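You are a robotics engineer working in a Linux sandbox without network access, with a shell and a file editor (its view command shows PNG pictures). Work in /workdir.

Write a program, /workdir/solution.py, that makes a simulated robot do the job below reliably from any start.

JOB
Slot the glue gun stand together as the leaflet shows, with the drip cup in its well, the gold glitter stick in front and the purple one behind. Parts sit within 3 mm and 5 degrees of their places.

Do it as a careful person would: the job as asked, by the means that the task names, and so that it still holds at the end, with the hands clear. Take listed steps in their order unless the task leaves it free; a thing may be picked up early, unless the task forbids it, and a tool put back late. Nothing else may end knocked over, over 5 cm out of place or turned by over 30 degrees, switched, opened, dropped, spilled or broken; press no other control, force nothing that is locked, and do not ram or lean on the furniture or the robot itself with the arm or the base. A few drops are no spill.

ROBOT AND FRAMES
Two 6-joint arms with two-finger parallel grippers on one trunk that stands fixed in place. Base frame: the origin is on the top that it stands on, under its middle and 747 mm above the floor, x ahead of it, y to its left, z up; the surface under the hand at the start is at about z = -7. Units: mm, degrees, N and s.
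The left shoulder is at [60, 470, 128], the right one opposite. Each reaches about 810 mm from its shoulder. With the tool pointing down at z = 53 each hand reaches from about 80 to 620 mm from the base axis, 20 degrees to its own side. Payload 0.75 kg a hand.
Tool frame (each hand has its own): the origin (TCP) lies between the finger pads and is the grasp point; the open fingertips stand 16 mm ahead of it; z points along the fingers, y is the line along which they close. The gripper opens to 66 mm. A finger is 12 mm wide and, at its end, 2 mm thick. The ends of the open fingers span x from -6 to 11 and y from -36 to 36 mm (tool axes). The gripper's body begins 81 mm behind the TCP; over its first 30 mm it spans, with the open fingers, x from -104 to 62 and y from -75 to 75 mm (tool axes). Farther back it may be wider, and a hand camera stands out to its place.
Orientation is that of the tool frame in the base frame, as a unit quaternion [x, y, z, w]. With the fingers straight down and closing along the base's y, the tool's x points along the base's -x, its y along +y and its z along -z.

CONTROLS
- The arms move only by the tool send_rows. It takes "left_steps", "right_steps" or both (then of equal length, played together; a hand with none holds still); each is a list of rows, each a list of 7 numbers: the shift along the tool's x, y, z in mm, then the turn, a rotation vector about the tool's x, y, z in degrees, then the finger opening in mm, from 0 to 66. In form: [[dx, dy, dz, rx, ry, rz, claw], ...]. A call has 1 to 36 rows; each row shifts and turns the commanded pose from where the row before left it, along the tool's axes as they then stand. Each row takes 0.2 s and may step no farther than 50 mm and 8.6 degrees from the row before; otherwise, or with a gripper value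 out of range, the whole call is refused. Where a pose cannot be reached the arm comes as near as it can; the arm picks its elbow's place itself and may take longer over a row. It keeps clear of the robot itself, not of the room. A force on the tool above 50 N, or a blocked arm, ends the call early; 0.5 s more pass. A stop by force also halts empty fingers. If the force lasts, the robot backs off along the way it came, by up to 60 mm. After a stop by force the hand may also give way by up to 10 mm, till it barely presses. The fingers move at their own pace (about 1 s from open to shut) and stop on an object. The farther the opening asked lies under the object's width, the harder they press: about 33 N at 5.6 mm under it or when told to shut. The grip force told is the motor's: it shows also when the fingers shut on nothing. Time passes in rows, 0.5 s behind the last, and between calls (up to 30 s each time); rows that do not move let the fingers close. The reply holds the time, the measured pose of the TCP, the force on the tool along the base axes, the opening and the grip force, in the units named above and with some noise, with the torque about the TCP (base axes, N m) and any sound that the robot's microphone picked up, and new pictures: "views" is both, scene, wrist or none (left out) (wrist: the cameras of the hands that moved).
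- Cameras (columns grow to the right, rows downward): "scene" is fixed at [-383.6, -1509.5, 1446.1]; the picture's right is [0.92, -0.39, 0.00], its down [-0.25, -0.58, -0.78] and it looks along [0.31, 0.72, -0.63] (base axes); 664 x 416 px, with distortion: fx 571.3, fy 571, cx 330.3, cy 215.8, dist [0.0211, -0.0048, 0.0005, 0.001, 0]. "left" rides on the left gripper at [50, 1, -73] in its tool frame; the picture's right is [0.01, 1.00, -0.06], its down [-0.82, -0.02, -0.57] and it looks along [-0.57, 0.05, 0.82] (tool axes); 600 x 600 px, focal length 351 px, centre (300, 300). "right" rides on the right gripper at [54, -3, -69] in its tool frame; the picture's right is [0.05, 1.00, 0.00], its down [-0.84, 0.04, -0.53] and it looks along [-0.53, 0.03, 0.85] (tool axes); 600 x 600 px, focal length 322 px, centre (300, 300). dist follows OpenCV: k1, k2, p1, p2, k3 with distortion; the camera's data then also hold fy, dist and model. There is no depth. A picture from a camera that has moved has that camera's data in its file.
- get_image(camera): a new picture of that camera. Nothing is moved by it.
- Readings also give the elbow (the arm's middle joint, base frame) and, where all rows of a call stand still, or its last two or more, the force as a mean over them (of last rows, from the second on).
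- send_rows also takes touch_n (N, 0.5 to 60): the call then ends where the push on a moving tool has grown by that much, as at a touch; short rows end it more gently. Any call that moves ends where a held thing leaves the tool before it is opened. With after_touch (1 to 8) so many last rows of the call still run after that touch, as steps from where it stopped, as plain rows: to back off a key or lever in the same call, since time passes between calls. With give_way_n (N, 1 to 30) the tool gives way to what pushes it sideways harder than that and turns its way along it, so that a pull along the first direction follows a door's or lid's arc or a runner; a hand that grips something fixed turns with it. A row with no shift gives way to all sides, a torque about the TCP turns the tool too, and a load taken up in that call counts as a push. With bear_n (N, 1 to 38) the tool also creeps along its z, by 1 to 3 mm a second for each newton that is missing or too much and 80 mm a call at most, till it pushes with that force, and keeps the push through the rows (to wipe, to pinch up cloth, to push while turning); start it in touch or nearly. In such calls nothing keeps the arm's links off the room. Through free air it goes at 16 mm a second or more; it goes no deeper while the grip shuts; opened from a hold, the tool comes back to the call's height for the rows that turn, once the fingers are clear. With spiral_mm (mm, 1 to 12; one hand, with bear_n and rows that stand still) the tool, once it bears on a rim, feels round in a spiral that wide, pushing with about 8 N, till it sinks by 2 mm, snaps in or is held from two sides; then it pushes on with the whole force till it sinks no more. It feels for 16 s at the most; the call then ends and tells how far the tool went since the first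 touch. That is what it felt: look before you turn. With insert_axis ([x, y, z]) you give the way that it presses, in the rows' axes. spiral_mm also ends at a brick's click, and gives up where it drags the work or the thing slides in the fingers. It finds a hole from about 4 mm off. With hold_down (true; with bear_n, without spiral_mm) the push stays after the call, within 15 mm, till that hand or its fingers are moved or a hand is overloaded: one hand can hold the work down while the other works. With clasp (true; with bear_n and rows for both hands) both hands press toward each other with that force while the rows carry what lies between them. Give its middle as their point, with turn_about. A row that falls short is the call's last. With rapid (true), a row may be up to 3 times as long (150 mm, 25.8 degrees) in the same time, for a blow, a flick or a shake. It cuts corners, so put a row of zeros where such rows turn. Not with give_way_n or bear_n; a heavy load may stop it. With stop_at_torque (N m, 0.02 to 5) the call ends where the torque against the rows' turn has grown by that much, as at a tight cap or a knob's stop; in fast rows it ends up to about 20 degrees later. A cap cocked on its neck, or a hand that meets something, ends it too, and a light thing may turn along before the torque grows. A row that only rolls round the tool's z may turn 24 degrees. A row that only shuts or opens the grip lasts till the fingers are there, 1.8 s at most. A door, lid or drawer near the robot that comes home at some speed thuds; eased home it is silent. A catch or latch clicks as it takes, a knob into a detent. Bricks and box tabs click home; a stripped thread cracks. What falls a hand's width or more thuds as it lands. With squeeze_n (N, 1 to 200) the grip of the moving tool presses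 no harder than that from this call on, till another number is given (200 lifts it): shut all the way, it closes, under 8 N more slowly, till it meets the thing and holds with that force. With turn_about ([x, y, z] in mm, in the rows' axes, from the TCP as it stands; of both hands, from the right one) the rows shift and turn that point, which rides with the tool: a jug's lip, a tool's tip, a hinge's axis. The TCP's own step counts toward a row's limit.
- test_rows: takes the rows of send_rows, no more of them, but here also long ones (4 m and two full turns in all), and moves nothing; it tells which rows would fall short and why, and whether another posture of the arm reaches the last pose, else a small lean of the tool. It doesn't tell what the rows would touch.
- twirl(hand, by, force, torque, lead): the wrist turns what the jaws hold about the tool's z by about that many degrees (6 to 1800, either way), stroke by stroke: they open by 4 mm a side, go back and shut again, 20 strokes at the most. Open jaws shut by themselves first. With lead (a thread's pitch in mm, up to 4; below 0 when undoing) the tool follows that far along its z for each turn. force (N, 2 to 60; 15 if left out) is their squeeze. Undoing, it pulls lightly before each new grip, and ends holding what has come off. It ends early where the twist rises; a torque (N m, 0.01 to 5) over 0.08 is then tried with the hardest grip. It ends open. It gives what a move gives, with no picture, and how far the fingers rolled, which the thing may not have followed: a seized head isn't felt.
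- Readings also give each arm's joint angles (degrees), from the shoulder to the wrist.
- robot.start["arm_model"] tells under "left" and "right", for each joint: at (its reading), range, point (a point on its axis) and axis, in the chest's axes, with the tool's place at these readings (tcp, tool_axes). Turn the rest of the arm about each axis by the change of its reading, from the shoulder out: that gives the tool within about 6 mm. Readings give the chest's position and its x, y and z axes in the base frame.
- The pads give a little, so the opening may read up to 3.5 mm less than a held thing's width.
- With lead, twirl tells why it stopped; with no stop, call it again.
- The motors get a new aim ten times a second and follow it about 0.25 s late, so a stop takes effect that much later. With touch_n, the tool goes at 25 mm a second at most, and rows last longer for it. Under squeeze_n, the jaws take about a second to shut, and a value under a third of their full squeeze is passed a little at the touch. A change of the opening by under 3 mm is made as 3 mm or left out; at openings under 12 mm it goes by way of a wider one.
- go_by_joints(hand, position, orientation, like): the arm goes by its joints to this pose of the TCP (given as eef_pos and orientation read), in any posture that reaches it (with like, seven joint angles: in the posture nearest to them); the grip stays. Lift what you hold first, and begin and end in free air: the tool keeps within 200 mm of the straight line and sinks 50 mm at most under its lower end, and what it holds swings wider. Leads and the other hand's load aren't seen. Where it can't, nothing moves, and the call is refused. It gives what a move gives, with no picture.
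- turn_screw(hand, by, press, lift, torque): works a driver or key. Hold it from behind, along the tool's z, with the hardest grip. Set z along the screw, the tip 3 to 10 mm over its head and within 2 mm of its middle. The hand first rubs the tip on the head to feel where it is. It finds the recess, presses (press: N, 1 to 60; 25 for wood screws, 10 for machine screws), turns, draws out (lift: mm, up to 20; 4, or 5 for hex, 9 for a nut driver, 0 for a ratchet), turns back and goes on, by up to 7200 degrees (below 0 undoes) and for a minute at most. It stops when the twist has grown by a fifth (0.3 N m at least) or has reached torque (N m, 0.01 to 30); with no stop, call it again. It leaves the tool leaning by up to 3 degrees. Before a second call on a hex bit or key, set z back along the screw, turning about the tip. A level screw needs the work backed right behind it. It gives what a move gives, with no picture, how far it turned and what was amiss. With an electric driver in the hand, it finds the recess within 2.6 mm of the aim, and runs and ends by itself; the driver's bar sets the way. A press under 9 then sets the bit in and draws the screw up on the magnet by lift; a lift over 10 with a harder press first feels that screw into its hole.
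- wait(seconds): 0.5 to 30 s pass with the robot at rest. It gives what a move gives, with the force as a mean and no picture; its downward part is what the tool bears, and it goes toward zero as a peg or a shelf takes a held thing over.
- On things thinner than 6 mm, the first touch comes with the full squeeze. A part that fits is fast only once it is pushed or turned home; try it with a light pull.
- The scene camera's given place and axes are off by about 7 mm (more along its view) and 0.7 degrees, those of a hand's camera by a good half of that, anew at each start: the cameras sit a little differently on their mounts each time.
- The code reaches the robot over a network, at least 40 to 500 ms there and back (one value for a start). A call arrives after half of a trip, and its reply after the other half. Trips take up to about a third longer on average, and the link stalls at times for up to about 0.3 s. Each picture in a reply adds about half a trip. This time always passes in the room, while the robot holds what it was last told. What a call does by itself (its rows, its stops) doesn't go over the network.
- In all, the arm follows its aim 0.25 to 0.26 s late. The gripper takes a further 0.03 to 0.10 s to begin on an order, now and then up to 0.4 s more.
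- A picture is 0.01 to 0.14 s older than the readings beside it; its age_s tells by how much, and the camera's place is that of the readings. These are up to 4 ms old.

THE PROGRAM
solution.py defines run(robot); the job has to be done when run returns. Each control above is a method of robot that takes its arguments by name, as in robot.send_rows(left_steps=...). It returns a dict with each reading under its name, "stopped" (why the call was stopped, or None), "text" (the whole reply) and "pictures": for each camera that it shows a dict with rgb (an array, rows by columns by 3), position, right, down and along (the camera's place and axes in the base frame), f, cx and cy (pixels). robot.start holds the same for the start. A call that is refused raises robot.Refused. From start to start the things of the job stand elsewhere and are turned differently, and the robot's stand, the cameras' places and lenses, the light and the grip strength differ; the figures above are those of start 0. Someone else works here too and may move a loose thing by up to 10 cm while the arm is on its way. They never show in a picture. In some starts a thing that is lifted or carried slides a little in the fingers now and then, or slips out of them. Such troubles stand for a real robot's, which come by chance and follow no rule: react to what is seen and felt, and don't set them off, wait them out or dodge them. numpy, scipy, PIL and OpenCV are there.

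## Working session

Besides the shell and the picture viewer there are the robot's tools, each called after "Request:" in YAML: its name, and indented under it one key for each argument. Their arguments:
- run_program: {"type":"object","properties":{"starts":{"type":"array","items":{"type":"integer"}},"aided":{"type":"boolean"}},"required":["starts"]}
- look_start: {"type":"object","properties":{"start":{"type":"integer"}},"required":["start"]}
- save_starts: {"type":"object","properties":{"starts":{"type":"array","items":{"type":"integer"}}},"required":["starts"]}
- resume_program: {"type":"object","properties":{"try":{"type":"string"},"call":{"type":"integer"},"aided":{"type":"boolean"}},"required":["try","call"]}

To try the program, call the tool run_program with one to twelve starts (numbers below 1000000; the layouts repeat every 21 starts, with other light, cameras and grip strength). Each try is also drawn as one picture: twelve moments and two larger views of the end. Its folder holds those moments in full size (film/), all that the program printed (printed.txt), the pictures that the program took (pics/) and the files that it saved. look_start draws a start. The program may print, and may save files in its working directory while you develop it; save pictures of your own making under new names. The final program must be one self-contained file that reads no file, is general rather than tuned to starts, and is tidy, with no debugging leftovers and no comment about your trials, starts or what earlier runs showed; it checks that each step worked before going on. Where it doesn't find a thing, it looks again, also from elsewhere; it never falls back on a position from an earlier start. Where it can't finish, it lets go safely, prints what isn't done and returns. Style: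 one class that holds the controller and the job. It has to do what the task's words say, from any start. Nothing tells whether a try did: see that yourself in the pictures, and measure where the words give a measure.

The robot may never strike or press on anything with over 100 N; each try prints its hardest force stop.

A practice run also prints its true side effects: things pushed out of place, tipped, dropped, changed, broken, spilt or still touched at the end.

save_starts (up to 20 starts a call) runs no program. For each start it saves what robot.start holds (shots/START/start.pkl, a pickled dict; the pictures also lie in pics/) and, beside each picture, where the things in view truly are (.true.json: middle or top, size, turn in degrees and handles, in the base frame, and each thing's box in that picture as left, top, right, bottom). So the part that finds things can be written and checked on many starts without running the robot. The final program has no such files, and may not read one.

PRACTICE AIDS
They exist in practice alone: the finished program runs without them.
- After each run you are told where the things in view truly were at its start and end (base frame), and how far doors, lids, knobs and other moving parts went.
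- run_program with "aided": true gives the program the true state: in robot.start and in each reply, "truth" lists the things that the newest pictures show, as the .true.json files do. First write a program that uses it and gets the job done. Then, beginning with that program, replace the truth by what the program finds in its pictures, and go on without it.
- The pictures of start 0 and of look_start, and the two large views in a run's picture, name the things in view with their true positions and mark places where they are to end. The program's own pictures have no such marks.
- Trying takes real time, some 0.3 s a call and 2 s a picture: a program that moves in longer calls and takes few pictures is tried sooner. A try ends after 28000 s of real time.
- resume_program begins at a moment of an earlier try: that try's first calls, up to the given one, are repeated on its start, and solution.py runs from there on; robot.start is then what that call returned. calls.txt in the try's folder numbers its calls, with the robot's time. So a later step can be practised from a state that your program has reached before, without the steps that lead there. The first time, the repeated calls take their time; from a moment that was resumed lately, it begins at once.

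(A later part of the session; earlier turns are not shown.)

```bash
cd /workdir && cat src/kit.py src/ctl.py
```

```text
def grips(point, width, opening, leans, closing=(0, 1, 0), cost=0.0, headings=(0, 180)):
    """Tool poses, in a part's frame, that put the pads' ends on either side of a point, leaning about that line."""
    x = np.cross(closing, (0, 0, 1) if closing[1] else (0, 1, 0))
    frame = pose(point, np.transpose([x, closing, np.cross(x, closing)]))
    return [Record(T=frame @ hand_pose((0, 0, 0), heading, lean) @ pose(-PAD), point=point, width=width,
                   opening=opening, cost=cost) for heading in headings for lean in leans]


def kit():
    """The loose parts in the leaflet's order.

    seat: where it belongs; gates: the heights over the seat at which it has to find an opening; slots: where else it
    fits; holds: grips to seat it with; catches: grips to pick it up with however it lies; alike: turns that leave it
    the same.
    """
    def part(name, solids, colour, seat, **more):
        middle = solids[0].box.mean(0)[np.argsort(solids[0].axes)]
        return Record(**{**dict(name=name, solids=solids, colour=colour, seat=seat, middle=middle, squeeze=200,
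                                round=False, alike=[np.eye(4)], slots=[], T=None, done=False, tries=0), **more})

    def by_faces(*points):
        return [hold for x, z in points for hold in grips((x, 0, z), 6, 22, all_round, cost=1)]

    def by_edges(closing, *places):
        return [hold for x, z, *span in places for hold in grips((x, 0, z), *span, all_round, closing, 1.5)]

    def rest(height, lobe):
        return dict(gates=[33, 14], slots=[pose((*xy, -14), yaw=90) for xy in REST_RACKS],
                    alike=[np.eye(4), pose(yaw=180)], holds=grips((0, 0, height - 25), 6, 20, from_above),
                    catches=by_faces((25, height - 10), (27, 24), (0, 11))
                    + by_edges((0, 0, 1), (30, height / 2, height, 64), (0, height / 2 - 8, height - 16, 54))
                    + by_edges((1, 0, 0), (38 - lobe / 2, height - 7, lobe, lobe + 12), (0, 4, 37, 39)))

    from_above, all_round = (0, 10, 20, 30, 40, -12), range(-165, 181, 15)
    side_seats = [pose((20, y, -12)) for y in (22, -22)]
    side = dict(gates=[12], holds=grips((1, 0, 46), 6, 24, from_above),
                catches=by_faces((-32, 30), (32, 42), (20, 14), (5, 60))
                + by_edges((0, 0, 1), (-7, 41, 58, 66), (-44, 34, 45, 59))
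                + by_edges((1, 0, 0), (20, 3, 30, 44), (-27, 3, 20, 34), (38, 78, 13.5, 16), (-39, 55, 11.5, 14)))
    sides = [pose((*xy, -14)) for xy in SIDE_RACKS]
    spins = [pose(yaw=yaw) for yaw in range(0, 360, 30)]
    cup = dict(gates=[13], round=True, alike=spins, squeeze=14,
               holds=grips((0, 0, 24), 45, 62, from_above, headings=[0]),
               catches=[hold for z in (7, 14, 21) for hold in grips((0, 0, z), 45, 62, all_round, headings=[0])])
    stick_seats, sticks = ([pose((*xy, -13)) for xy in holes] for holes in (STICK_HOLES, STICK_RACKS))
    stick = dict(gates=[13], round=True,
                 alike=spins + [pose((0, 0, 100), turn([0, 180, 0])) @ spin for spin in spins],
                 holds=grips((0, 0, 74), 11, 30, from_above + (50, -30, -45), headings=[0]),
                 catches=[hold for z in (50, 70, 88) for hold in grips((0, 0, z), 11, 24, all_round, headings=[0])])
    return [part("back side", SIDE, "wood", side_seats[0], slots=sides[::-1] + side_seats[1:], **side),
            part("front side", SIDE, "wood", side_seats[1], slots=sides + side_seats[:1], **side),
            part("nozzle rest", NOZZLE_REST, "pink", pose((-10, 0, 16), yaw=90), **rest(50, 28)),
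            part("barrel rest", BARREL_REST, "green", pose((48, 0, 36), yaw=90), **rest(56, 24)),
            part("drip cup", CUP, "teal", pose((*WELL, -13)), **cup),
            part("gold stick", STICK, "gold", stick_seats[0], slots=sticks + stick_seats[1:], **stick),
            part("purple stick", STICK, "purple", stick_seats[1], slots=sticks[::-1] + stick_seats[:1], **stick)]


JOINTS = [0, 1, 3, 4, 5, 6]  # the readings' third joint is fixed
PLAY = np.array([0.12, 0.7, 0.25, 0.15, 0.15, 0.15])  # degrees by which friction holds each joint back
SAG = np.array([0, 0.45, 0, 0, 0, 0])
MOST_TRAIL = np.array([8, 8, 12, 2, 2, 2])
TRAVEL_Z = 155


class Setback(Exception):
    """A step did not work out."""


class StandBuilder:
    """Drives the two arms and builds the stand. Poses are in the stand's frame and at the kit's nominal size."""

    def __init__(self, robot):
        self.robot = robot
        self.arms = self.left, self.right = self.new_arm("left", 8), self.new_arm("right", 23)
        self.take_readings(robot.start)
        # What the pictures calibrate: the base's x, y, turn and z, the kit's size, the board's x, y and turn,
        # and for each arm the offsets of its joints, of its foot and of its camera.
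        # The first guess is only that the board lies crosswise in front of the robot.
        self.state = np.r_[300, 0, -90, 20, 1, 300, 0, -90, np.zeros(30)]
        offsets = [1.2, 0.5, 0.5, 3, 2.5, 2.5] + [3] * 3 + [0.3] * 3 + [0.4] * 3
        spread = np.diag([60, 150, 6, 10, 0.06, 0.8, 0.8, 0.4] + offsets * 2)
        spread[5:8, :3] = spread[:3, :3]
        self.doubt = spread @ spread.T
        self.base = Record(solids=BASE, T=np.eye(4))
        self.racks = Record(solids=RACKS, T=np.eye(4))
        self.parts = kit()

    def new_arm(self, name, slot):
        start = self.robot.start
        model, chest = start["arm_model"][name], np.array(start["chest position"])
        home = pose(model["tcp"] + chest, Rotation.from_matrix(np.transpose(model["tool_axes"])).as_matrix())
        mount = inv(home) @ self.camera_reading(start["pictures"][name])
        zero = np.array(model["at"])[JOINTS]
        points = np.array(model["point"])[JOINTS] + chest
        return Record(name=name, side=1 if name == "left" else -1, slot=slot, home=home, zero=zero, points=points,
                      axes=unit(np.array(model["axis"])[JOINTS]), limits=np.array(model["range"])[JOINTS],
                      wrist=apply(inv(home), points[4]), span=length(points[[1, 4]] - points[2]).sum(),
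                      told_mount=mount, mount=mount, calibrated=False, view=None, aim=home, goal=zero,
                      way=np.zeros(6), trail=np.zeros(6), claw=66.0, part=None, plan=None, grip=np.eye(4))

    @property
    def holder(self):
        return next((arm for arm in self.arms if arm.part), None)

    def other(self, arm):
        return self.right if arm is self.left else self.left

    # ------------------------------------------------------------ readings and calibration

    @staticmethod
    def camera_reading(picture):
        axes = np.transpose([picture["right"], picture["down"], picture["along"]])
        return pose(picture["position"], Rotation.from_matrix(axes).as_matrix())

    def take_readings(self, reply):
        for arm in self.arms:
            T = pose(reply[arm.name + "_eef_pos"], Rotation.from_quat(reply[arm.name + "_orientation"]).as_matrix())
            told = np.array(reply[arm.name + "_joint angles"])[JOINTS]
            near, rates = forward(arm, told)  # the pose's reading refines the rounded angles
            arm.q = told + np.linalg.solve(rates.T @ rates + np.eye(6), rates.T @ step_to(T, near))
            arm.width = reply[arm.name + "_grip_width"]
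            arm.force = np.array(reply.get(arm.name + "_mean force", reply[arm.name + "_ft_force"]))

    @property
    def size(self):
        return self.state[4]

    def to_stand(self, T, state=None):
        x, y, yaw, z, size = (self.state if state is None else state)[:5]
        T = inv(pose((x, y, z), yaw=yaw)) @ T
        return pose(T[:3, 3] / size, T[:3, :3])

    def tool(self, arm, q=None, state=None, camera=False):
        """Where the tool, or its camera, truly is at these joint readings."""
        own = (self.state if state is None else state)[arm.slot:arm.slot + 15]
        T = nudged(forward(arm, (arm.q if q is None else q) + own[:6])[0], own[6:9])
        return self.to_stand(T @ nudged(arm.mount, own[9:], PAD) if camera else T, state)

    def board(self, state):
        return self.to_stand(pose((*state[5:7], state[3]), yaw=state[7]), state)

    def joints_for(self, arm, T, near=None, spare=3.0):
        """The joint readings that truly put the tool at T, or None if it is out of reach."""
        (x, y, yaw, z, size), own = self.state[:5], self.state[arm.slot:arm.slot + 15]
        T = nudged(pose((x, y, z), yaw=yaw) @ pose(T[:3, 3] * size, T[:3, :3]), -own[6:9])
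        out = apply(T, arm.wrist) - arm.points[1]
        if length(out) > arm.span or out[0] < 0 or length(out[:2]) < 140:
            return None
        if near is None:
            near = np.array([np.arctan2(out[1], out[0]) / DEG * arm.axes[0, 2], 10, 80, 0, 70, 0])
            seed, rates = forward(arm, near)
            near[5] = step_to(T, seed)[3:] @ rates[3:, 5]
        q = inverse(arm, T, near + own[:6])
        if q is None or q[4] < 12 + spare:
            return None
        q = q - own[:6]
        low = arm.limits[:, 0] + spare + [0, 0, 15 + spare, 0, 0, 0]
        return q if (q > low).all() and (q < arm.limits[:, 1] - spare).all() else None

    def reaches(self, arm, *poses):
        return all(self.joints_for(arm, T, spare=5) is not None for T in poses)

    def calibrate(self, arm, view, body, least=(0.5, 40)):
        """A Kalman step that takes in where a picture shows the base or the racks.

        True if it shows them, False if they aren't where they should be, None if they are out of its view.
        """
        edges = seen_edges(view, body, body.T, self.things())
        if len(edges.at) < least[1]:
            return None
        middle = pose(apply(inv(body.T), edges.at.mean(0)))

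        def expected(state):
            def place(s):
                where = self.board(s) if body is self.racks else np.eye(4)
                return view.T @ inv(self.tool(arm, view.q, s, camera=True)) @ where @ middle
            T = place(state)
            return T, np.transpose([step_to(place(state + 1e-4 * one), T) / 1e-4 for one in np.eye(len(state))])

        state, (T, rates) = self.state, expected(self.state)
        sigma = np.minimum(2 * np.sqrt(np.diag(rates @ self.doubt @ rates.T)), [10, 10, 14, 3, 3, 4])
        seen = fit_body([view], body, body.T, sigma, self.things(), middle[:3, 3])
        dbg("   cal", "base" if body is self.base else "racks", "m%.2f n%d" % (seen.match, seen.count), seen.step)  #DBG
        if seen.match < least[0]:
            return False
        for _ in range(3):
            gain = self.doubt @ rates.T @ np.linalg.inv(rates @ self.doubt @ rates.T + seen.doubt)
            before, state = state, self.state + gain @ (step_to(seen.T @ middle, T) + rates @ (state - self.state))
            doubt = self.doubt - gain @ rates @ self.doubt
            if abs(state - before).max() < 2:
                break
            T, rates = expected(state)
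        for part in self.parts:
            if part.T is not None and (abs(part.T[:2, 3]) > [100, 55]).any():
                part.T = self.board(state) @ inv(self.racks.T) @ part.T
        self.state, self.doubt, self.racks.T = state, (doubt + doubt.T) / 2, self.board(state)
        view.T = self.tool(arm, view.q, camera=True)
        return True

    def track(self, arm, view, body):
        """Calibrates on the base or the racks, allowing that they were pushed if they don't show where they were."""
        placed, doubt = self.calibrate(arm, view, body), self.doubt.copy()
        if placed is False:
            self.loosen(0 if body is self.base else 5, 4, 4, 2)
            placed = self.calibrate(arm, view, body, (0.6, 100))
            self.doubt = self.doubt if placed else doubt
        return placed

    def loosen(self, first, *spread):
        """Lets some of the calibration change: joints have backlash, and the base has play between its cleats."""
        index = first + np.arange(len(spread))
        self.doubt[index, index] += np.square(spread)

    # ------------------------------------------------------------ moving

    def send(self, arm, path, rest=0, **options):
        """Sends the arm through these joint angles, each joint led by its play in the way that it turns."""
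        rows, aims, at = [], [], arm.aim
        for q in path:
            arm.way, arm.goal = np.clip(arm.way + (q - arm.goal) / 0.1, -1, 1), q
            for T in between(at, forward(arm, q - SAG + arm.way * PLAY)[0], 48, 8.3):
                step = inv(at) @ T
                shift, spin = np.round(step[:3, 3], 1), np.round(turn_of(step), 2)  # as fine as the robot takes them
                at = at @ pose(shift, turn(spin))
                rows.append([*shift.tolist(), *spin.tolist(), arm.claw])
                aims.append(at)
        rows, aims = rows + [[0.0] * 6 + [arm.claw]] * rest, aims + [at] * rest
        for i in range(0, len(rows), 36):
            reply = self.robot.send_rows(**{arm.name + "_steps": rows[i:i + 36]}, **options)
            self.take_readings(reply)
            arm.aim = aims[i:i + 36][-1]
            if reply["stopped"] or "out of reach" in reply["text"]:
                dbg("STOP", arm.name, reply["stopped"], "reach" in reply["text"], step_to(forward(arm, arm.q)[0], arm.aim))  #DBG
                arm.aim, arm.goal = forward(arm, arm.q)[0], arm.q
                raise Setback(f"the {arm.name} hand was stopped")

    def route(self, arm, poses, speed=28.0, start=None):
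        """The joint angles along straight lines through the poses, or None if one is out of reach."""
        path = [arm.goal if start is None else start]
        for goal in poses:
            for T in between(self.tool(arm, path[-1]), goal, speed, 7):
                path.append(self.joints_for(arm, T, path[-1], spare=-2 if len(path) < 4 else 0))
                if path[-1] is None:
                    return None
        return path[1:]

    def go(self, arm, *poses, speed=28.0):
        path = self.route(arm, poses, speed)
        if path is None:
            raise Setback(f"the {arm.name} hand can't reach")
        self.send(arm, path)

    def withdraw(self, arm, back=lifted):
        """Draws the hand straight off the work, as far as the arm reaches."""
        paths = (self.route(arm, [back(self.tool(arm), mm)], 8) for mm in (55, 40, 25))
        self.send(arm, next(filter(None, paths), []))

    def tip(self, arm):
        """The pose of the part that a hand holds, or else of its tool."""
        return self.tool(arm) @ arm.grip

    def creep(self, arm, T, gain=0.7, speed=3.0):
        """Moves the tip to T, allowing for what it trailed by in the moves before. Returns what it misses T by."""
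        self.go(arm, nudged(T, arm.trail) @ inv(arm.grip), speed=speed)
        miss = step_to(T, self.tip(arm))
        arm.trail = np.clip(arm.trail + np.multiply(gain, miss), -MOST_TRAIL, MOST_TRAIL)
        dbg("  creep z %.1f" % T[2, 3], "miss", miss, "trail", arm.trail[:3], "F", arm.force)  #DBG
        return miss

    def overhead(self, arm, T, height):
        """The pose at that height over T, drawn toward the shoulder as far as the arm needs it."""
        inward = unit((self.to_stand(pose(arm.points[0]))[:3, 3] - T[:3, 3]) * [1, 1, 0])
        rise = max(height - T[2, 3], 0)
        for share in np.linspace(0, 0.5, 6):
            over = nudged(raised(T, rise), inward * rise * share)
            if self.reaches(arm, over):
                break
        return over

    def passable(self, arm, poses, obstacles):
        if arm.part:
            load = np.vstack([apply(T @ arm.grip, arm.part.solids[0].at[::3]) for T in poses])
            if (load[:, 2] - self.floor(load)).min() < 25 or KDTree(obstacles).query(load)[0].min() < 25:
                return False
        opening, other = round(arm.claw), self.hand(self.tool(self.other(arm)), round(self.other(arm).claw))
        least = min(self.gap(self.tool(arm), opening, other) - 4, 8)
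        return all(self.clearance(T, opening, obstacles) > 18 and self.gap(T, opening, other) > least for T in poses)

    def travel(self, arm, T):
        """Up, across and down to T; a part is carried no higher than its way needs."""
        arm.trail, obstacles = np.zeros(6), self.obstacles(arm.part)
        for height in range(60 if arm.part else TRAVEL_Z, 300, 15):
            up, over = (self.overhead(arm, X, height) for X in (self.tool(arm, arm.goal), T))
            rise, q = self.route(arm, [up]) or [arm.goal], self.joints_for(arm, over, spare=0)
            if q is None:
                continue
            by_joints = list(np.linspace(rise[-1], q, int(abs(q - rise[-1]).max() / 5) + 2)[1:])
            for across in filter(None, (self.route(arm, [over], start=rise[-1]), by_joints)):
                down = self.route(arm, [T], start=across[-1])
                if down and self.passable(arm, [self.tool(arm, q) for q in rise[-1:] + across], obstacles):
                    return self.send(arm, rise + across + down)
        raise Setback(f"the {arm.name} hand has no free way")

    def set_claw(self, arm, opening, **options):
        if opening != arm.claw:
            arm.claw = float(opening)
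            self.send(arm, [], rest=3, **options)

    # ------------------------------------------------------------ seeing

    def picture(self, arm):
        picture = self.robot.get_image(camera=arm.name)["pictures"][arm.name]
        image = cv2.GaussianBlur((picture["rgb"].astype("f4") / 255) ** 2.2, (0, 0), 0.6)
        free = np.zeros(image.shape[:2], bool)
        free[4:-4, 4:-4] = True
        return Record(image=image, free=free, f=picture["f"], centre=np.array([picture["cx"], picture["cy"]]) - 0.5,
                      maps=None, q=arm.q)

    def find_mount(self, arm, view):
        """Where the camera sits on the hand, from the fingers in its picture."""
        shares = [(1, 0, 0.03, 0.8, 40), (1, 2, 0.2, 0.8, 12), (3, 4, 0.05, 0.6, 40)]
        at, along = np.hstack([[line[a] + np.linspace(*share)[:, None] * (line[b] - line[a]),
                                np.tile(unit(line[b] - line[a]), (share[2], 1))]
                               for line in finger_lines(arm.width) for a, b, *share in shares])

        def edges_at(v, motion):
            points = apply(motion, at)
            uv = project(v, points)
            keep = pick(v.free, uv)
            normal = unit((project(v, points + along) - uv)[:, ::-1] * [1, -1])
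            return Record(at=points[keep], uv=uv[keep], normal=normal[keep])

        view.T = arm.told_mount
        seen = fit([view], edges_at, (0, 0, 10), [4, 4, 4, 0.1, 0.1, 0.3])
        dbg("mount", arm.name, seen.step, seen.match)  #DBG
        if seen.match > 0.45:
            arm.mount = inv(seen.motion) @ arm.told_mount
        return seen.match > 0.45

    def mask_hands(self, arm, view, both=True):
        mask = np.zeros(view.free.shape, "u1")
        own = Record(T=arm.mount, f=view.f, centre=view.centre)
        for line, side in zip(finger_lines(arm.width), (1, -1)):
            uv = project(own, [line[0] * 2 - line[1], *line, line[-1] + [0, side * 80, 0]])
            cv2.fillPoly(mask, [np.vstack([uv, uv[-1] + [0, 1500], uv[0] + [0, 900]]).astype("i4")], 1)
        if both:
            other, eye = self.other(arm), view.T[:3, 3]
            for block in hand_blocks(round(other.width)):
                corners = apply(self.tool(other), block.points / self.size)
                behind_part = other.part and length(corners.mean(0) - eye) > length(self.tool(other)[:3, 3] - eye) + 4
                for face in () if behind_part else block.simplices:
                    fill(mask, view, corners[face])
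        view.free = view.free & ~grown(mask, 4)

    def guess_camera(self, view):
        """The camera's pose, shifted so that the base-shaped patch of wood in its picture lies at the origin."""
        xs, ys = np.arange(-330, 330, 3), np.arange(-180, 180, 3)
        points = np.dstack([*np.meshgrid(xs, ys), np.zeros((len(ys), len(xs)))])
        uv = project(view, points)
        seen = pick(view.free, uv)
        warmth = pick(hues(view.image).sum(2), uv)
        if seen.sum() < 500:
            return view.T
        wood = seen * np.where(warmth > np.percentile(warmth[seen], 25) + 1.3, 1, -1)
        pattern = np.pad(np.ones((35, 64), "f4"), 8, constant_values=-0.6)
        row, column = np.unravel_index(np.argmax(cv2.filter2D(wood.astype("f4"), -1, pattern)), wood.shape)
        return nudged(view.T, -points[row, column])

    def things(self):
        for arm in self.arms:
            if arm.part:
                arm.part.T = self.tip(arm)
        return [self.base, self.racks] + [part for part in self.parts if part.T is not None]

    def look(self, arm):
        """A picture from a hand's camera, with the camera's pose found from the base and the racks in it."""
        view, first = self.picture(arm), not arm.calibrated
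        mounted = not first or self.find_mount(arm, view)
        self.loosen(arm.slot, 0.04, 0.04, 0.05, 0.12, 0.12, 0.12)
        view.T = self.tool(arm, camera=True)
        self.mask_hands(arm, view, both=not first)
        if first:
            guess = self.guess_camera(view)
            for farther in (1, 1.06, 0.94, 1.12, 0.88):
                view.T = pose(guess[:3, 3] * farther, guess[:3, :3])
                arm.calibrated = view.placed = mounted and self.calibrate(arm, view, self.base, (0.65, 200))
                if view.placed:
                    break
        else:
            view.placed = self.track(arm, view, self.base)
        if arm.calibrated and not self.holder:
            self.track(arm, view, self.racks)
        board = silhouette(view, RACKS[-1:], self.racks.T) & view.free
        for thing in self.things():
            board &= ~silhouette(view, [solid for solid in thing.solids if solid is not RACKS[-1]], thing.T)
        if board.sum() > 15000 or arm.view is None:
            tint = np.median(view.image[board if board.any() else view.free], 0)
            view.tint = tint / tint.mean()
        else:
            view.tint = arm.view.tint
        hue = hues(cv2.GaussianBlur(view.image, (0, 0), 0.7) / view.tint)
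        view.hue = np.argmin([(hue[..., 0] - a) ** 2 + (hue[..., 1] - b) ** 2 for _, a, b in HUES], 0).astype("u1")
        arm.view = view
        dbg_look(self, arm, view)  #DBG
        return view
```

```bash
cd /workdir && sed -n 1,300p src/job.py
```

```text
    def viewpoint(self, arm, target, heading, distance, slant, obstacles):
        """A tool pose from which the camera sees a point, slant degrees from above, or None."""
        heading = 90 - arm.side * heading
        sight = turn([0, 0, heading]) @ [np.sin(slant * DEG), 0, -np.cos(slant * DEG)]
        for off_centre in (14, 24, 4, -8):
            T = hand_pose((0, 0, 0), heading, slant + off_centre - 35)
            T[:3, 3] = target - distance * sight - T[:3, :3] @ arm.mount[:3, 3]
            if self.reaches(arm, T, raised(T, max(TRAVEL_Z - T[2, 3], 0))) and self.clearance(T, 66, obstacles) > 35:
                return T
        return None

    def park(self, arm, *clear_of):
        """Takes a hand to its own end of the board, which it overlooks, and away from these poses of the other."""
        x, y, _ = self.to_stand(pose((300, 0, 0)))[:3, 3]
        out = max([270 - arm.side * x / 3] + [260 - arm.side * drawn_back(T, mm)[0, 3]
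                                              for T in (self.tool(self.other(arm)), *clear_of) for mm in (0, 160)])
        T = hand_pose((-arm.side * out, y, 220), 90 - arm.side * 85)
        if length(step_to(T, self.tool(arm))) > 25 or arm.claw < 66:
            self.travel(arm, T)
            self.set_claw(arm, 66)

    def survey(self):
        """Finds the base with each hand's camera, which calibrates the arms, and then the parts."""
        for arm in sorted(self.arms, key=lambda a: -self.tool(a)[2, 3]):
            self.attempt(self.park, arm)
        spots = [(200, 0, 230, 85, -12), (130, -20, 200, 60, -10), (330, 0, 230, 85, -10), (60, 0, 200, 85, 0)]
        views = []
        for arm in self.arms:
            self.park(self.other(arm))
            good = [view for view in [self.look(arm)] if view.placed]
            for x, y, z, heading, lean in spots:
                T = hand_pose((-arm.side * x, y, z), 90 - arm.side * heading, lean)
                if len(good) < 2 and self.reaches(arm, T) and self.attempt(self.travel, arm, T):
                    good += [view for view in [self.look(arm)] if view.placed]
            self.park(arm)
            views += good
        if not all(arm.calibrated for arm in self.arms):
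            raise Setback("the stand's base can't be found")
        self.take_stock(views)

    def views_of(self, target):
        """Up to three close views of a point, from different sides."""
        near = self.left if target[0] < self.to_stand(pose((300, 0, 0)))[0, 3] else self.right
        views, obstacles = [], self.obstacles(None)
        for arm, heading, distance, slant in ((self.other(near), 70, 290, 35), (near, 20, 260, 35), (near, 85, 240, 10),
                                              (near, 115, 270, 35), (near, 60, 290, 42), (near, 30, 340, 50)):
            T = self.viewpoint(arm, target, heading, distance, slant, obstacles)
            if T is not None and len(views) < 3:
                if self.attempt(self.park, self.other(arm), T) and self.attempt(self.travel, arm, T):
                    views.append(self.look(arm))
        return views or [self.look(arm) for arm in self.arms]

    # ------------------------------------------------------------ finding the parts

    def evidence(self, view, part):
        """The pixels that show the part's colour, those where it would show if it were there, and a vote for each."""
        own, bare = coloured(view, part.colour), view.free.copy()
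        for thing in self.things()[2:]:
            if thing is not part:
                hidden = grown(silhouette(view, thing.solids, thing.T), 2)
                bare &= ~hidden if thing.colour == part.colour else ~hidden | own
        base = silhouette(view, BASE, np.eye(4))
        fixed = grown(base | silhouette(view, RACKS[:-1], self.racks.T), 3)
        beyond = view.free & ~silhouette(view, RACKS[-1:], self.racks.T)
        likely = own & bare & ~(beyond & ((own & beyond).sum() > 0.2 * beyond.sum() + 4000))  # not a like table top
        if part.colour == "wood":  # the sides differ from the base and the racks only by being paler
            image = cv2.GaussianBlur(view.image, (0, 0), 1)
            paleness = np.log(image.sum(2) + 0.01) / 2 - hues(image) @ [1, 0.5]
            usual = np.percentile(paleness[base & likely], 40) if (base & likely).sum() > 1500 else np.inf
            likely, bare = likely & (~fixed | (paleness > usual + 0.25)), bare & ~fixed
        votes = cv2.GaussianBlur(np.select([likely, bare, view.free], [1, -0.8, -0.25], -0.05).astype("f4"), (0, 0), 2)
        return Record(own=own & bare, bare=bare, fixed=fixed, likely=likely, votes=votes)

    @staticmethod
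    def overlap(views, proofs, part, T):
        """How well the part at T covers the pixels of its colour around it. Wood in front of wood gets the doubt."""
        met, union = (110, 150) if part.colour == "wood" else (0, 40)
        for view, proof in zip(views, proofs):
            shape = silhouette(view, part.solids, T)
            met += (shape & proof.own).sum()
            union += (grown(shape, 12) & proof.own | shape & proof.bare & ~proof.fixed).sum()
        return met / union

    def confirm(self, views, part, T, sigma, proofs=None):
        """Fits the part near T and judges the fit by edges and colour."""
        sigma, things = np.multiply(sigma, [1, 1, 1, 1, 1, 0.001 if part.round else 1]), self.things()
        seen = fit_body(views, part, T, sigma, things, part.middle)
        seen.cover = self.overlap(views, proofs or [self.evidence(view, part) for view in views], part, seen.T)
        taken = any(twin is not part and twin.colour == part.colour and length(step_to(twin.T, seen.T)) < 12
                    for twin in things[2:])
        seen.score = seen.match + seen.cover / 2
        seen.good = seen.match > 0.45 and seen.cover > 0.3 and seen.score > 0.8 and seen.count > 40 and not taken
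        dbg("   confirm", part.name, "m%.2f n%d c%.2f" % (seen.match, seen.count, seen.cover), seen.T[:3, 3], turn_of(seen.T), seen.good)  #DBG
        if seen.good: dbg_fit(views, part, seen.T)  #DBG
        return seen

    @staticmethod
    def resting(T, mm, degrees):
        """The doubt in the pose of a part that rests on something, in its own axes: little in height and tilt."""
        up, slack = abs(T[2, :3]), 0.4 if abs(T[2, 2]) > 0.999 else 1.2
        return np.r_[mm + (slack - mm) * up, 1.5 * slack + (degrees - 1.5 * slack) * up]

    def possible(self, part, T):
        """Whether the part at T is neither sunk into what is under it nor high in the air."""
        points = apply(T, part.solids[0].at)
        return TABLE_Z - 5 < points[:, 2].min() < 95 and np.percentile(points[:, 2] - self.floor(points), 45) > -3

    @staticmethod
    def patches(views, proofs, around=None):
        """Up to two points on or beside the board at which the views agree that the part's colour shows."""
        grid = np.stack(np.mgrid[-470:470:5, -190:195:5, -20:90:15], -1)
        shows, sees = sum(pick(np.dstack([grown(grown(proof.likely, -1), 7), view.free]), project(view, grid)).T * 1
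                          for view, proof in zip(views, proofs))
        score, points = gaussian_filter((shows / (sees + 1)).T ** 3, (3, 3, 0.7), mode="nearest"), []
        if around is not None:
            score[length(grid - around) > 100] = 0
        while len(points) < 2 and score.max() > 0.03:
            points.append(grid[np.unravel_index(score.argmax(), score.shape)])
            score[length((grid - points[-1])[..., :2]) < 70] = 0
        return points

    def spot(self, views, part, around=None):
        """The part's pose, or None: where it was last seen, in a slot, or in any attitude where its colour shows."""
        proofs, sure = [self.evidence(view, part) for view in views], 1.0 if part.colour == "wood" else 0.85
        for T in [part.T] * (part.T is not None) + [self.racks.T @ slot for slot in part.slots] + [part.seat]:
            if self.overlap(views, proofs, part, T) > 0.25:
                seen = self.confirm(views, part, T, self.resting(T, 2, 2), proofs)
                if seen.good and seen.match > 0.58 and seen.score > sure:
                    return seen.T
        for point in self.patches(views, proofs, around):
            guesses = search_poses(views, [proof.votes for proof in proofs], part, point)[:8]
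            fits = [self.confirm(views, part, T, [3, 3, 3, 5, 5, 5], proofs) for T in guesses]
            for flip in (0, 180) * part.round:
                T = pose(point, turn([flip, 0, 0])) @ pose(-part.middle)
                fits.append(self.confirm(views, part, T, [5, 5, 7, 8, 8, 8], proofs))
            best = max(fits, key=lambda seen: (self.possible(part, seen.T), seen.score + np.log1p(seen.count) / 7))
            if part.round and abs(best.T[2, 2]) < 0.9:
                best.T = best.T @ pose(yaw=np.arctan2(best.T[2, 1], best.T[2, 0]) / DEG)
            best = self.confirm(views, part, best.T, [2, 2, 2, 3, 3, 3], proofs)
            if best.good and best.score > sure and self.possible(part, best.T):
                return best.T
        return None

    def take_stock(self, views):
        for part in self.parts:
            T = None if part.done else self.spot(views, part)
            part.T = part.T if T is None else T

    def find(self, part, views):
        """Looks closely where the part was last seen and where its colour shows, then all over the board."""
        last = [apply(part.T, part.middle) * [1, 1, 0]] if part.T is not None else []
        places = [np.array([x, y, 0]) for x in (0, -170, 170, -340, 340) for y in (-50, 110)]
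        visited = []
        for _ in range(16):
            patches = self.patches(views, [self.evidence(view, part) for view in views])[:1]
            targets = [p for p in last + patches + places if all(length((p - old)[:2]) > 35 for old in visited)]
            if not targets:
                break
            visited.append(targets[0])
            dbg("find", part.name, targets[0])  #DBG
            views = self.views_of(targets[0])
            T = self.spot(views, part, targets[0])
            if T is not None:
                part.T = T
                return views
        part.T = None
        raise Setback(f"the {part.name} can't be found")

    # ------------------------------------------------------------ planning the grips

    def obstacles(self, part):
        """Points on the edges of everything but this part."""
        edges = [apply(thing.T, solid.at) for thing in self.things() if thing is not part for solid in thing.solids]
        return np.vstack(edges + [LEAFLET, apply(self.to_stand(np.eye(4)), TRUNK / self.size)])

    def floor(self, points):
        """The height of the base, the racks, the board or the table under each point."""
        level = np.full(len(points), TABLE_Z)
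        for body in (self.base, self.racks):
            x, y, _ = apply(inv(body.T), points).T
            for (x0, y0, _), (x1, y1, top) in (solid.box for solid in body.solids):
                level[(x > x0 - 2) & (x < x1 + 2) & (y > y0 - 2) & (y < y1 + 2) & (level < top)] = top
        return level

    def hand(self, T, opening):
        return apply(T, hand_points(opening) / self.size)

    def gap(self, T, opening, points):
        """How far the hand at T stays from these points, up to 40 mm."""
        points, gap = apply(inv(T), points) * self.size, 40
        points = points[(abs(points - [-18, 0, -112]) < [135, 116, 168]).all(1)]
        for planes in (block.equations for block in hand_blocks(opening)):
            gap = (planes[:, :3] @ points.T + planes[:, 3:]).max(0).min(initial=gap)
        return gap

    def clearance(self, T, opening, obstacles):
        hand = self.hand(T, opening)
        return min(self.gap(T, opening, obstacles), (hand[:, 2] - self.floor(hand)).min())

    def strain(self, arm, T, *on_the_way):
        """How near its ends the arm is at T; infinite if that, or a pose on the way there, is out of reach."""
        q = self.joints_for(arm, T, spare=6)
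        if q is None or not self.reaches(arm, *on_the_way):
            return np.inf
        return np.maximum([55 - q[2], abs(q[3]) - 70, 35 - q[4], abs(q[5]) - 60], 0) @ [1 / 8, 1 / 20, 1 / 5, 1 / 30]

    def options(self, part, where, holds):
        """The ways in which the hands can grip the part when it is at that pose, each with its ease; best first."""
        obstacles = np.vstack([self.obstacles(part), apply(where, part.solids[0].at)])
        obstacles = obstacles[length(obstacles - where[:3, 3]) < 300]
        graze = 5 if abs(where[2, 2]) < 0.8 else 0  # a part that lies is taken with the fingertips on what is under it
        options = []
        for hold in holds:
            best = {}
            for alike in part.alike:
                T = lifted(where @ alike @ hold.T, graze)
                lean = 180 - tilt_of(T)
                gap = self.clearance(T, hold.opening, obstacles) if lean < 62 else 0
                for arm in self.arms if gap > 0.4 else ():
                    ease = min(gap, 3) + min(gap, 7) / 2 - lean / 15 - hold.cost - self.strain(arm, T, lifted(T, 70))
                    if ease > (best[arm.name].ease if arm.name in best else -np.inf):
                        best[arm.name] = Record(arm=arm, hold=hold, alike=alike, ease=ease, seat=None)
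            options += best.values()
        return sorted(options, key=lambda option: -option.ease)

    def meeting(self, part, giver, hold, obstacles):
        """How, and where in the air, the other hand can best take the part from a hand's grip; or None."""
        taker, held, plans = self.other(giver.arm), giver.hold.T, []
        for alike in part.alike:
            T = alike @ hold.T
            if held[:3, 2] @ T[:3, 2] < 0.3 and self.gap(T, hold.opening, part.solids[0].at) > 2:
                pairs = itertools.permutations([(held, giver.hold.opening), (T, hold.opening)])
                gap = min(self.gap(*one, np.vstack([self.hand(drawn_back(X, mm), opening) for mm in (0, 12, 25, 45)]))
                          for one, (X, opening) in pairs)
                plans += [Record(arm=taker, hold=hold, alike=alike, seat=None, ease=min(gap, 15))] * int(gap > 5)
        best = None
        for plan in sorted(plans, key=lambda plan: -plan.ease)[:4]:
            T = plan.alike @ hold.T
            axes = unit(held[:3, 2] - T[:3, 2]) * giver.arm.side, unit(held[:3, 2] + T[:3, 2] + 0.02 * held[:3, 0])
            rot = Rotation.align_vectors([[1, 0, 0], [0, 0, -1]], axes)[0].as_matrix()
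            for swing, height in itertools.product(range(-180, 180, 30), (190, 250)):
                middle = np.r_[self.to_stand(pose((300, 0, 0)))[:2, 3], height]
                at = pose(middle, turn([swing, 0, 0]) @ rot) @ pose(-part.middle)
                hands = [(giver.arm, at @ held), (taker, at @ T)]
                lean = 180 - min(tilt_of(X) for _, X in hands)
                ease = plan.ease - max(lean - 60, 0) / 8 - height / 100
                if lean < 95 and (not best or ease > best.ease):
                    ease -= sum(self.strain(arm, X, drawn_back(X, 70)) for arm, X in hands)
                    room = (self.clearance(drawn_back(X, mm), 66, obstacles) for _, X in hands for mm in (0, 60, 120))
                    if ease > (best.ease if best else -20) and min(room) > 25:
                        best = Record(**{**vars(plan), "at": at, "ease": ease})
        return best

    def relay(self, part, giver, finals, passes, obstacles):
        """The first of so many passes from hand to hand that end in one of the final grips, or None."""
        if passes == 1:
            targets = [final for final in finals if final.arm is not giver.arm][:6]
        else:
            targets = [Record(hold=hold) for hold in part.catches if hold.width == part.holds[0].width]
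            targets.sort(key=lambda target: abs(target.hold.T[:3, 2] @ giver.hold.T[:3, 2] + 0.3))
        meetings, plans = ((self.meeting(part, giver, target.hold, obstacles), target) for target in targets), []
        for plan, target in itertools.islice(filter(all, meetings), 20):
            after = target if passes == 1 else self.relay(part, plan, finals, 1, obstacles)
            if after:
                plan.seat = part.seat @ target.alike if passes == 1 else None
                plan.ease = min(plan.ease, after.ease)
                plans.append(plan)
                if plan.ease > 3.5 or len(plans) > 2:
                    break
        return max(plans, key=lambda plan: plan.ease, default=None)

    def plan_grip(self, part):
        """The next grip on the part's way to its seat: one that seats it, or else one from which it is passed on."""
        holder, holds = self.holder, part.holds
        if holder:
            holds = holds + [Record(**{**vars(holder.plan.hold), "T": inv(holder.grip)})]
            starts = [Record(arm=holder, hold=holds[-1], alike=np.eye(4), ease=6, seat=None)]
        else:
            starts = self.options(part, part.T, holds)
        finals = self.options(part, part.seat, holds)
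        direct = max((Record(**{**vars(start), "seat": part.seat @ final.alike, "ease": start.ease + final.ease})
                      for start in starts for final in finals if start.arm is final.arm and start.hold is final.hold),
                     key=lambda plan: plan.ease, default=None)
        if direct and direct.ease > 3:
            return direct
        if not holder:
            starts += self.options(part, part.T, part.catches)
        best, ease, obstacles = direct, direct.ease if direct else -np.inf, self.obstacles(part)
        ends = {final.arm.side: min(final.ease, 7) for final in finals[::-1]}
        ways = [(start.ease - 2 * passes + ends.get(start.arm.side * (-1) ** passes, -np.inf), start, passes)
                for start in starts for passes in (1, 2)]
        for hope, start, passes in sorted(ways, key=lambda way: -way[0])[:16]:
            plan = hope > ease + 1.5 and self.relay(part, start, finals, passes, obstacles)
            if plan and start.ease - 2 * passes + plan.ease > ease:
                best, ease = plan if holder else start, start.ease - 2 * passes + plan.ease
                dbg("  passes", passes, ease, len(starts), len(finals))  #DBG
        if not best and (holder or not starts):
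            raise Setback(f"no grip brings the {part.name} to its place")
        return best or starts[0]
```

```bash
cd /workdir && sed -n 300,560p src/job.py; cat src/devhook.py; cat sub.py; cat t20.py
```

```text
        return best or starts[0]

    # ------------------------------------------------------------ taking a part

    def take(self, part, plan):
        """Grips the part where it rests, or takes it over from the other hand."""
        arm, hold, giver = plan.arm, plan.hold, self.holder
        dbg("plan", part.name, arm.name, "lean %.0f" % (180 - tilt_of((plan.at if giver else part.T) @ plan.alike @ hold.T)), hold.point, "w", hold.width, "over" if giver else "", "final" if plan.seat is not None else "", float(plan.ease))  #DBG
        back = drawn_back if giver else lifted
        if giver:
            self.park(arm)
            self.travel(giver, plan.at @ inv(giver.grip))
            giver.grip = giver.grip @ plan.alike
            part.T = self.tip(giver)
            self.travel(arm, nudged(back(part.T @ hold.T, 60), [-60 * arm.side, 0, 0]))
            self.go(arm, back(part.T @ hold.T, 60))
        else:
            part.T = part.T @ plan.alike
            self.park(self.other(arm), *(T @ hold.T for T in (part.T, plan.seat) if T is not None))
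            self.travel(arm, back(part.T @ hold.T, 60))
        for distances, mm in (((42, 12), 3), ((6, 0), 1.5)):
            sigma = np.full(6, 1.4 * mm) if giver else self.resting(part.T, mm, 1.2 * mm)
            seen = self.confirm([self.look(arm)], part, part.T, sigma)
            dbg("   take step", seen.step)  #DBG
            if not (seen.match > 0.5 or seen.count < 50 if giver else seen.good):
                raise Setback(f"the {part.name} is not where it was")
            part.T, arm.claw = seen.T, float(hold.opening)
            if giver:
                giver.grip = inv(self.tool(giver)) @ seen.T
            for distance in distances:
                self.creep(arm, back(part.T @ hold.T, distance), 1 if distance > 10 else 0.6, 8 if distance > 10 else 3)
        self.set_claw(arm, 0, squeeze_n=part.squeeze)
        dbg("grip", arm.width, step_to(self.tool(arm), part.T @ hold.T), arm.force)  #DBG
        arm.plan = plan
        if not self.holding(arm):
            for other in part.catches:
                other.cost += other.point == hold.point
            self.let_go(arm, back)
            raise Setback(f"the grip missed the {part.name}")
        arm.part, arm.grip = part, inv(self.tool(arm)) @ part.T
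        arm.grip[1, 3] -= apply(arm.grip, hold.point)[1]
        if giver:
            self.let_go(giver, drawn_back)
            self.go(giver, nudged(self.tool(giver), [-60 * giver.side, 0, 0]))
            self.park(giver)
        else:
            self.go(arm, lifted(self.tool(arm, arm.goal), 24), speed=4)

    def holding(self, arm):
        width = arm.plan.hold.width * self.size
        return abs(arm.width + 1 - width) < 2.8 + 0.04 * width

    def note_release(self, arm):
        if arm.part:
            arm.part.T = self.tip(arm)
        arm.part, arm.grip = None, np.eye(4)

    def let_go(self, arm, back=lifted):
        """Takes the strain off the part, opens and draws back."""
        arm.way, arm.goal = np.zeros(6), arm.q
        self.send(arm, [arm.q])
        self.note_release(arm)
        self.set_claw(arm, arm.plan.hold.opening)
        self.withdraw(arm, back)
        self.set_claw(arm, 66)

    def set_down(self, arm):
        """Lays the part that a hand holds on a free spot of the board."""
        part, obstacles, spots = arm.part, self.obstacles(arm.part), []
        for x, y, heading in itertools.product(range(-340, 341, 40), (-70, 0, 95, 140), (20, 80)):
            T = hand_pose((x, y, 0), 90 - arm.side * heading)
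            if abs((T @ arm.grip)[2, 2]) > 0.7:
                up = (T @ arm.grip)[:3, 2] * np.sign((T @ arm.grip)[2, 2])
                T[:3, :3] = Rotation.align_vectors([[0, 0, 1]], [up])[0].as_matrix() @ T[:3, :3]
            load = apply(T @ arm.grip, part.solids[0].at[::4])
            drop = [0, 0, BOARD_Z - load[:, 2].min()]
            spots.append((nudged(T, drop), load + drop))
        tree = KDTree(obstacles)
        T, _ = max(spots, key=lambda spot: min(tree.query(spot[1])[0].min(), 30) - self.strain(arm, spot[0])
                   + min(self.gap(spot[0], 66, obstacles), 20) - 10 * self.floor(spot[1]).max())
        self.travel(arm, raised(T, 30))
        self.creep(arm, raised(T, 10) @ arm.grip, 1, 6)
        self.creep(arm, raised(T, -1) @ arm.grip, 0)
        self.let_go(arm)

    # ------------------------------------------------------------ putting a part in its seat

    def post_watcher(self, arm, entry):
        """Takes the free hand to where its camera adds most to what the working hand's sees of the part."""
        watcher, part, things = self.other(arm), arm.part, self.things()
        obstacles = np.vstack([self.obstacles(None)]
                              + [self.hand(raised(entry, z) @ inv(arm.grip), 66) for z in (-30, 10, 50)])

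        def certainty(owner, T):
            view = Record(T=T @ owner.mount, f=owner.view.f, centre=owner.view.centre,
                          free=np.pad(np.ones(np.subtract(owner.view.free.shape, 20), bool), 10))
            self.mask_hands(owner, view)
            edges = seen_edges(view, part, raised(entry, 14), things), seen_edges(view, self.base, np.eye(4), things)
            rates = [(pixel_rates(view, e.at, entry[:3, 3]) * e.normal[..., None]).sum(1) for e in edges]
            return np.linalg.inv(sum(np.linalg.inv(r.T @ r + least * np.eye(6)) for r, least in zip(rates, (0.01, 4))))

        own, choices = certainty(arm, raised(entry, 14) @ inv(arm.grip)), []
        for heading, slant in itertools.product((95, 65, 45, 25), (52, 38)):
            for distance in (260, 300, 350, 420):
                T = self.viewpoint(watcher, entry[:3, 3] + [0, 0, 10], heading, distance, slant, obstacles)
                if T is not None:
                    choices.append((np.trace(np.linalg.inv(own + certainty(watcher, T))[:2, :2]), T))
                    break
        if choices:
            self.travel(watcher, min(choices, key=lambda choice: choice[0])[1])

    def watch(self, arm, doubt, both=True):
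        """Measures how the part sits in the hand, and the hand over the base."""
        part, views = arm.part, [self.look(a) for a in [self.other(arm)] * both + [arm]]
        for mm, degrees in ((doubt, doubt), (5, 8), (10, 16)):
            seen = self.confirm(views, part, self.tip(arm), np.repeat([mm, degrees], 3))
            dbg("   watch step", seen.step, "sd", np.sqrt(np.diag(seen.doubt)))  #DBG
            if seen.match > 0.55 and self.holding(arm):
                arm.grip = inv(self.tool(arm)) @ seen.T
                return
        raise Setback(f"the {part.name} can't be made out in the hand")

    def on_slope(self, arm, T, height):
        """A pose on a slanting approach to T, along which the arm's first joint keeps turning one way."""
        across = unit(step_to(self.tool(arm, arm.q + [0.1, 0, 0, 0, 0, 0]), self.tool(arm))[:3])
        return nudged(raised(T, height), across * 0.35 * np.clip(height - 3, 0, 18))

    def pass_gate(self, arm, gate, in_air):
        """Lines the part up over an opening and lowers it in, lifting it again whenever it lands on the rim."""
        stale = in_air
        for attempt in range(10):
            if in_air:
                self.creep(arm, self.on_slope(arm, gate, 24), 0, 8)
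                self.creep(arm, self.on_slope(arm, gate, 14), 0.4 if attempt else 1, 6)
            elif attempt:
                self.creep(arm, raised(gate, 12), 0)
            if stale:
                self.watch(arm, 1.5)
            for height in (8, 3):
                miss = self.creep(arm, self.on_slope(arm, gate, height) if in_air else raised(gate, height),
                                  [0.55, 0.55, 0.4 * in_air, 0, 0, 0.55])
            stale = abs(miss[:2]).max() < 0.9 + 0.1 * attempt
            if stale:
                self.loosen(0, 0.3, 0.3, 0.2)
                short = -self.creep(arm, raised(gate, -7), 0, 2)[2]
                if short < 1.5 or short < 3.8 and -self.creep(arm, raised(gate, -11), 0, 2)[2] < 3.5:
                    return
                self.creep(arm, raised(gate, 8), 0, 5)
            dbg("  RETRY gate", "rim" if stale else "")  #DBG
        raise Setback(f"the {arm.part.name} won't go in")

    def put(self, arm):
        part, seat = arm.part, arm.plan.seat
        entry = raised(seat, part.gates[0])
        self.park(self.other(arm), entry @ inv(arm.grip))
        self.travel(arm, raised(entry, 32) @ inv(arm.grip))
        self.post_watcher(arm, entry)
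        self.watch(arm, 3)
        for height in part.gates:
            self.pass_gate(arm, raised(seat, height), height == part.gates[0])
        for push in (2, 6):
            if self.creep(arm, raised(seat, -push), 0)[2] + push > -1.2:
                break
        dbg("pushed", step_to(self.tip(arm), seat), arm.force)  #DBG
        self.let_go(arm)
        self.loosen(0, 0.4, 0.4, 0.3)
        if not self.seated([self.look(a) for a in (self.other(arm), arm)], part):
            raise Setback(f"the {part.name} doesn't sit right")

    def seated(self, views, part):
        """Checks whether the views show the part in its seat."""
        seen = self.confirm(views, part, part.seat, [1.2, 1.2, 2, 1.5, 1.5, 1.5])
        dbg("RESULT", part.name, seen.step, "m%.2f" % seen.match)  #DBG
        part.done = seen.good and length(seen.step[:3]) < 2.6 and length(seen.step[3:]) < 3.5
        if part.done:
            part.T = seen.T
        return part.done

    # ------------------------------------------------------------ the job

    def clear_hands(self):
        """Lifts the hands off the work and parks those that hold nothing."""
        for arm in sorted(self.arms, key=lambda a: a.part is not None):
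            if arm.part and not self.holding(arm):
                self.note_release(arm)
            if self.holder and not arm.part:
                self.withdraw(arm, drawn_back)
            elif self.tool(arm)[2, 3] < 100:
                self.withdraw(arm)
        for arm in self.arms:
            if not arm.part:
                self.attempt(self.park, arm)

    def place(self, part):
        if not self.holder:
            views = [self.look(arm) for arm in self.arms]
            if part.tries > 1 or part.T is None or tilt_of(part.T) > 8:
                views = self.find(part, views)
                if self.seated(views, part):
                    return
            self.take_stock(views)
        for _ in range(5):
            plan = self.plan_grip(part)
            if plan.arm is self.holder:
                plan.arm.plan = plan
            else:
                self.take(part, plan)
            if plan.seat is not None:
                return self.put(plan.arm)
            self.watch(plan.arm, 3, both=False)
        raise Setback(f"the {part.name} can't be turned upright")

    def attempt(self, step, *arguments):
        """Runs a step and tells whether it worked."""
        try:
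            step(*arguments)
            return True
        except (Setback, self.robot.Refused, np.linalg.LinAlgError) as setback:
            print(setback)
            dbg("SETBACK", setback)  #DBG
            return False

    def fit_in(self, part):
        while not part.done:
            if part.tries == 6:
                raise Setback(f"giving up on the {part.name}")
            part.tries += 1
            held = self.holder
            self.attempt(self.place, part)
            self.attempt(self.clear_hands)
            if self.holder and (held or part.tries == 6):
                self.attempt(self.set_down, self.holder)
                self.attempt(self.clear_hands)

    def inspect(self):
        """Checks that nothing was upset after it was seated. The rests bear on the sides, so they vouch for them."""
        views = self.views_of(np.array([15, 0, 20]))
        for part in self.parts[2:]:
            self.seated(views, part)
        self.clear_hands()

    def assemble(self):
        for part in self.parts:
            self.fit_in(part)
        self.attempt(self.inspect)
        for part in self.parts:
            self.fit_in(part)

    def build(self):
        ready = any(self.attempt(self.survey) for _ in range(3))
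        if not (ready and self.attempt(self.assemble)):
            print("not in place:", ", ".join(part.name for part in self.parts if not part.done))


def run(robot):
    StandBuilder(robot).build()


import pickle as _pk, time as _time, os as _os
np.set_printoptions(precision=2, suppress=True, linewidth=200)
_L = Record(f=None, calls=[], n=0, views=[], t0=_time.time())
def yaw_of(T): return np.arctan2(T[1, 0], T[0, 0]) / DEG
def dbg(*a):
    if _L.f is None: _L.f = open(_os.environ.get('DBG', 'dbg.txt'), 'w')
    print('[%d]' % len(_L.calls), *[('%.2f' % x if isinstance(x, float) else x) for x in a], file=_L.f, flush=True)
def dbg_look(job, arm, view):
    view.n = _L.n - 1
    dbg('look #%d' % view.n, arm.name, 'k%.3f' % job.size, 'board', step_to(job.racks.T, np.eye(4))[[0,1,5]])
    _L.views.append(dict(n=view.n, T=view.T, f=view.f, centre=view.centre, free=np.packbits(view.free), parts=[(p.name, p.T) for p in job.parts], hand=arm.name, racks=job.racks.T, tint=view.tint))
def dbg_fit(views, part, T):
    for v in views:
        for d in _L.views:
            if d['n'] == v.n: d['parts'] = [(n, T if n == part.name else X) for n, X in d['parts']]
class _Spy:
    def __init__(s, r): s.r = r; s.start = r.start; s.Refused = r.Refused
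    def __getattr__(s, name):
        def call(**k):
            r = getattr(s.r, name)(**k)
            c = {a: b for a, b in r.items() if a != 'pictures'}
            c['pictures'] = {h: {**p, 'rgb': cv2.imencode('.png', p['rgb'])[1]} for h, p in r.get('pictures', {}).items()}
            _L.n += len(c['pictures']); _L.calls.append((name, k, c))
            for ln in r['text'].split('\n'):
                if not ln.startswith(('t:', 'left_', 'right_', 'chest', 'left joints', 'right joints', 'taken')): dbg('TEXT', ln)
            return r
        return call
_run = run
def run(robot):
    try: _run(_Spy(robot))
    finally:
        dbg('real time', _time.time() - _L.t0, 'cpu', _time.process_time())
        _pk.dump((robot.start, _L.calls, _L.views), open(_os.environ.get('DUMP', 'calls.pkl'), 'wb'))
def sub(f,a,b):
    f='/workdir/src/'+f+'.py';s=open(f).read();assert s.count(a)==1,(a,s.count(a));open(f,'w').write(s.replace(a,b))
import ds,glob,re
from ds import *
ims=[];plot=np.full((420,420,3),255,'u1');P=lambda h:(int((h[0]+.5)*170),int(410-h[1]*110))
for d in sorted(glob.glob('runs/01[79]_*')):
    if not os.path.exists(d+'/calls.pkl'): continue
    t=open(d+'/dbg.txt').read()
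    if 'plan gold' not in t: continue
    n=int(re.search(r'look #(\d+)',t.split('plan gold')[1])[1])
    j,(v,)=getviews(d[5:],[n]);T=dict(v.parts)['gold stick'];H=hues(cv2.GaussianBlur(v.image,(0,0),.7)/v.tint)
    m=grown(silhouette(v,STICK,T),-2)&v.free;w=grown(silhouette(v,BASE,np.eye(4)),-4)&v.free;r=grown(silhouette(v,RACKS[2:5],v.racks),-4)&v.free&~grown(m,8)
    for mask,c in ((w,(200,100,0)),(r,(0,160,0)),(m,(0,0,255) if '6317' in d else (0,170,255))):
        for h in H[mask][::max(mask.sum()//150,1)]: cv2.circle(plot,P(h),1,c,-1)
    print(d[9:],np.percentile(H[m],[15,50,85],axis=0).T.ravel(),'%.2f'%coloured(v,'gold')[m].mean())
    if '6317' in d: ims.append(tile(v,j.parts[5],None,apply(T,[0,0,70]),210))
for n,a,b in HUES: cv2.putText(plot,'+'+n,P((a-.02,b-.03)),0,.4,(0,0,0))
cv2.imwrite('/tmp/m.png',np.hstack(ims+[plot]))
```

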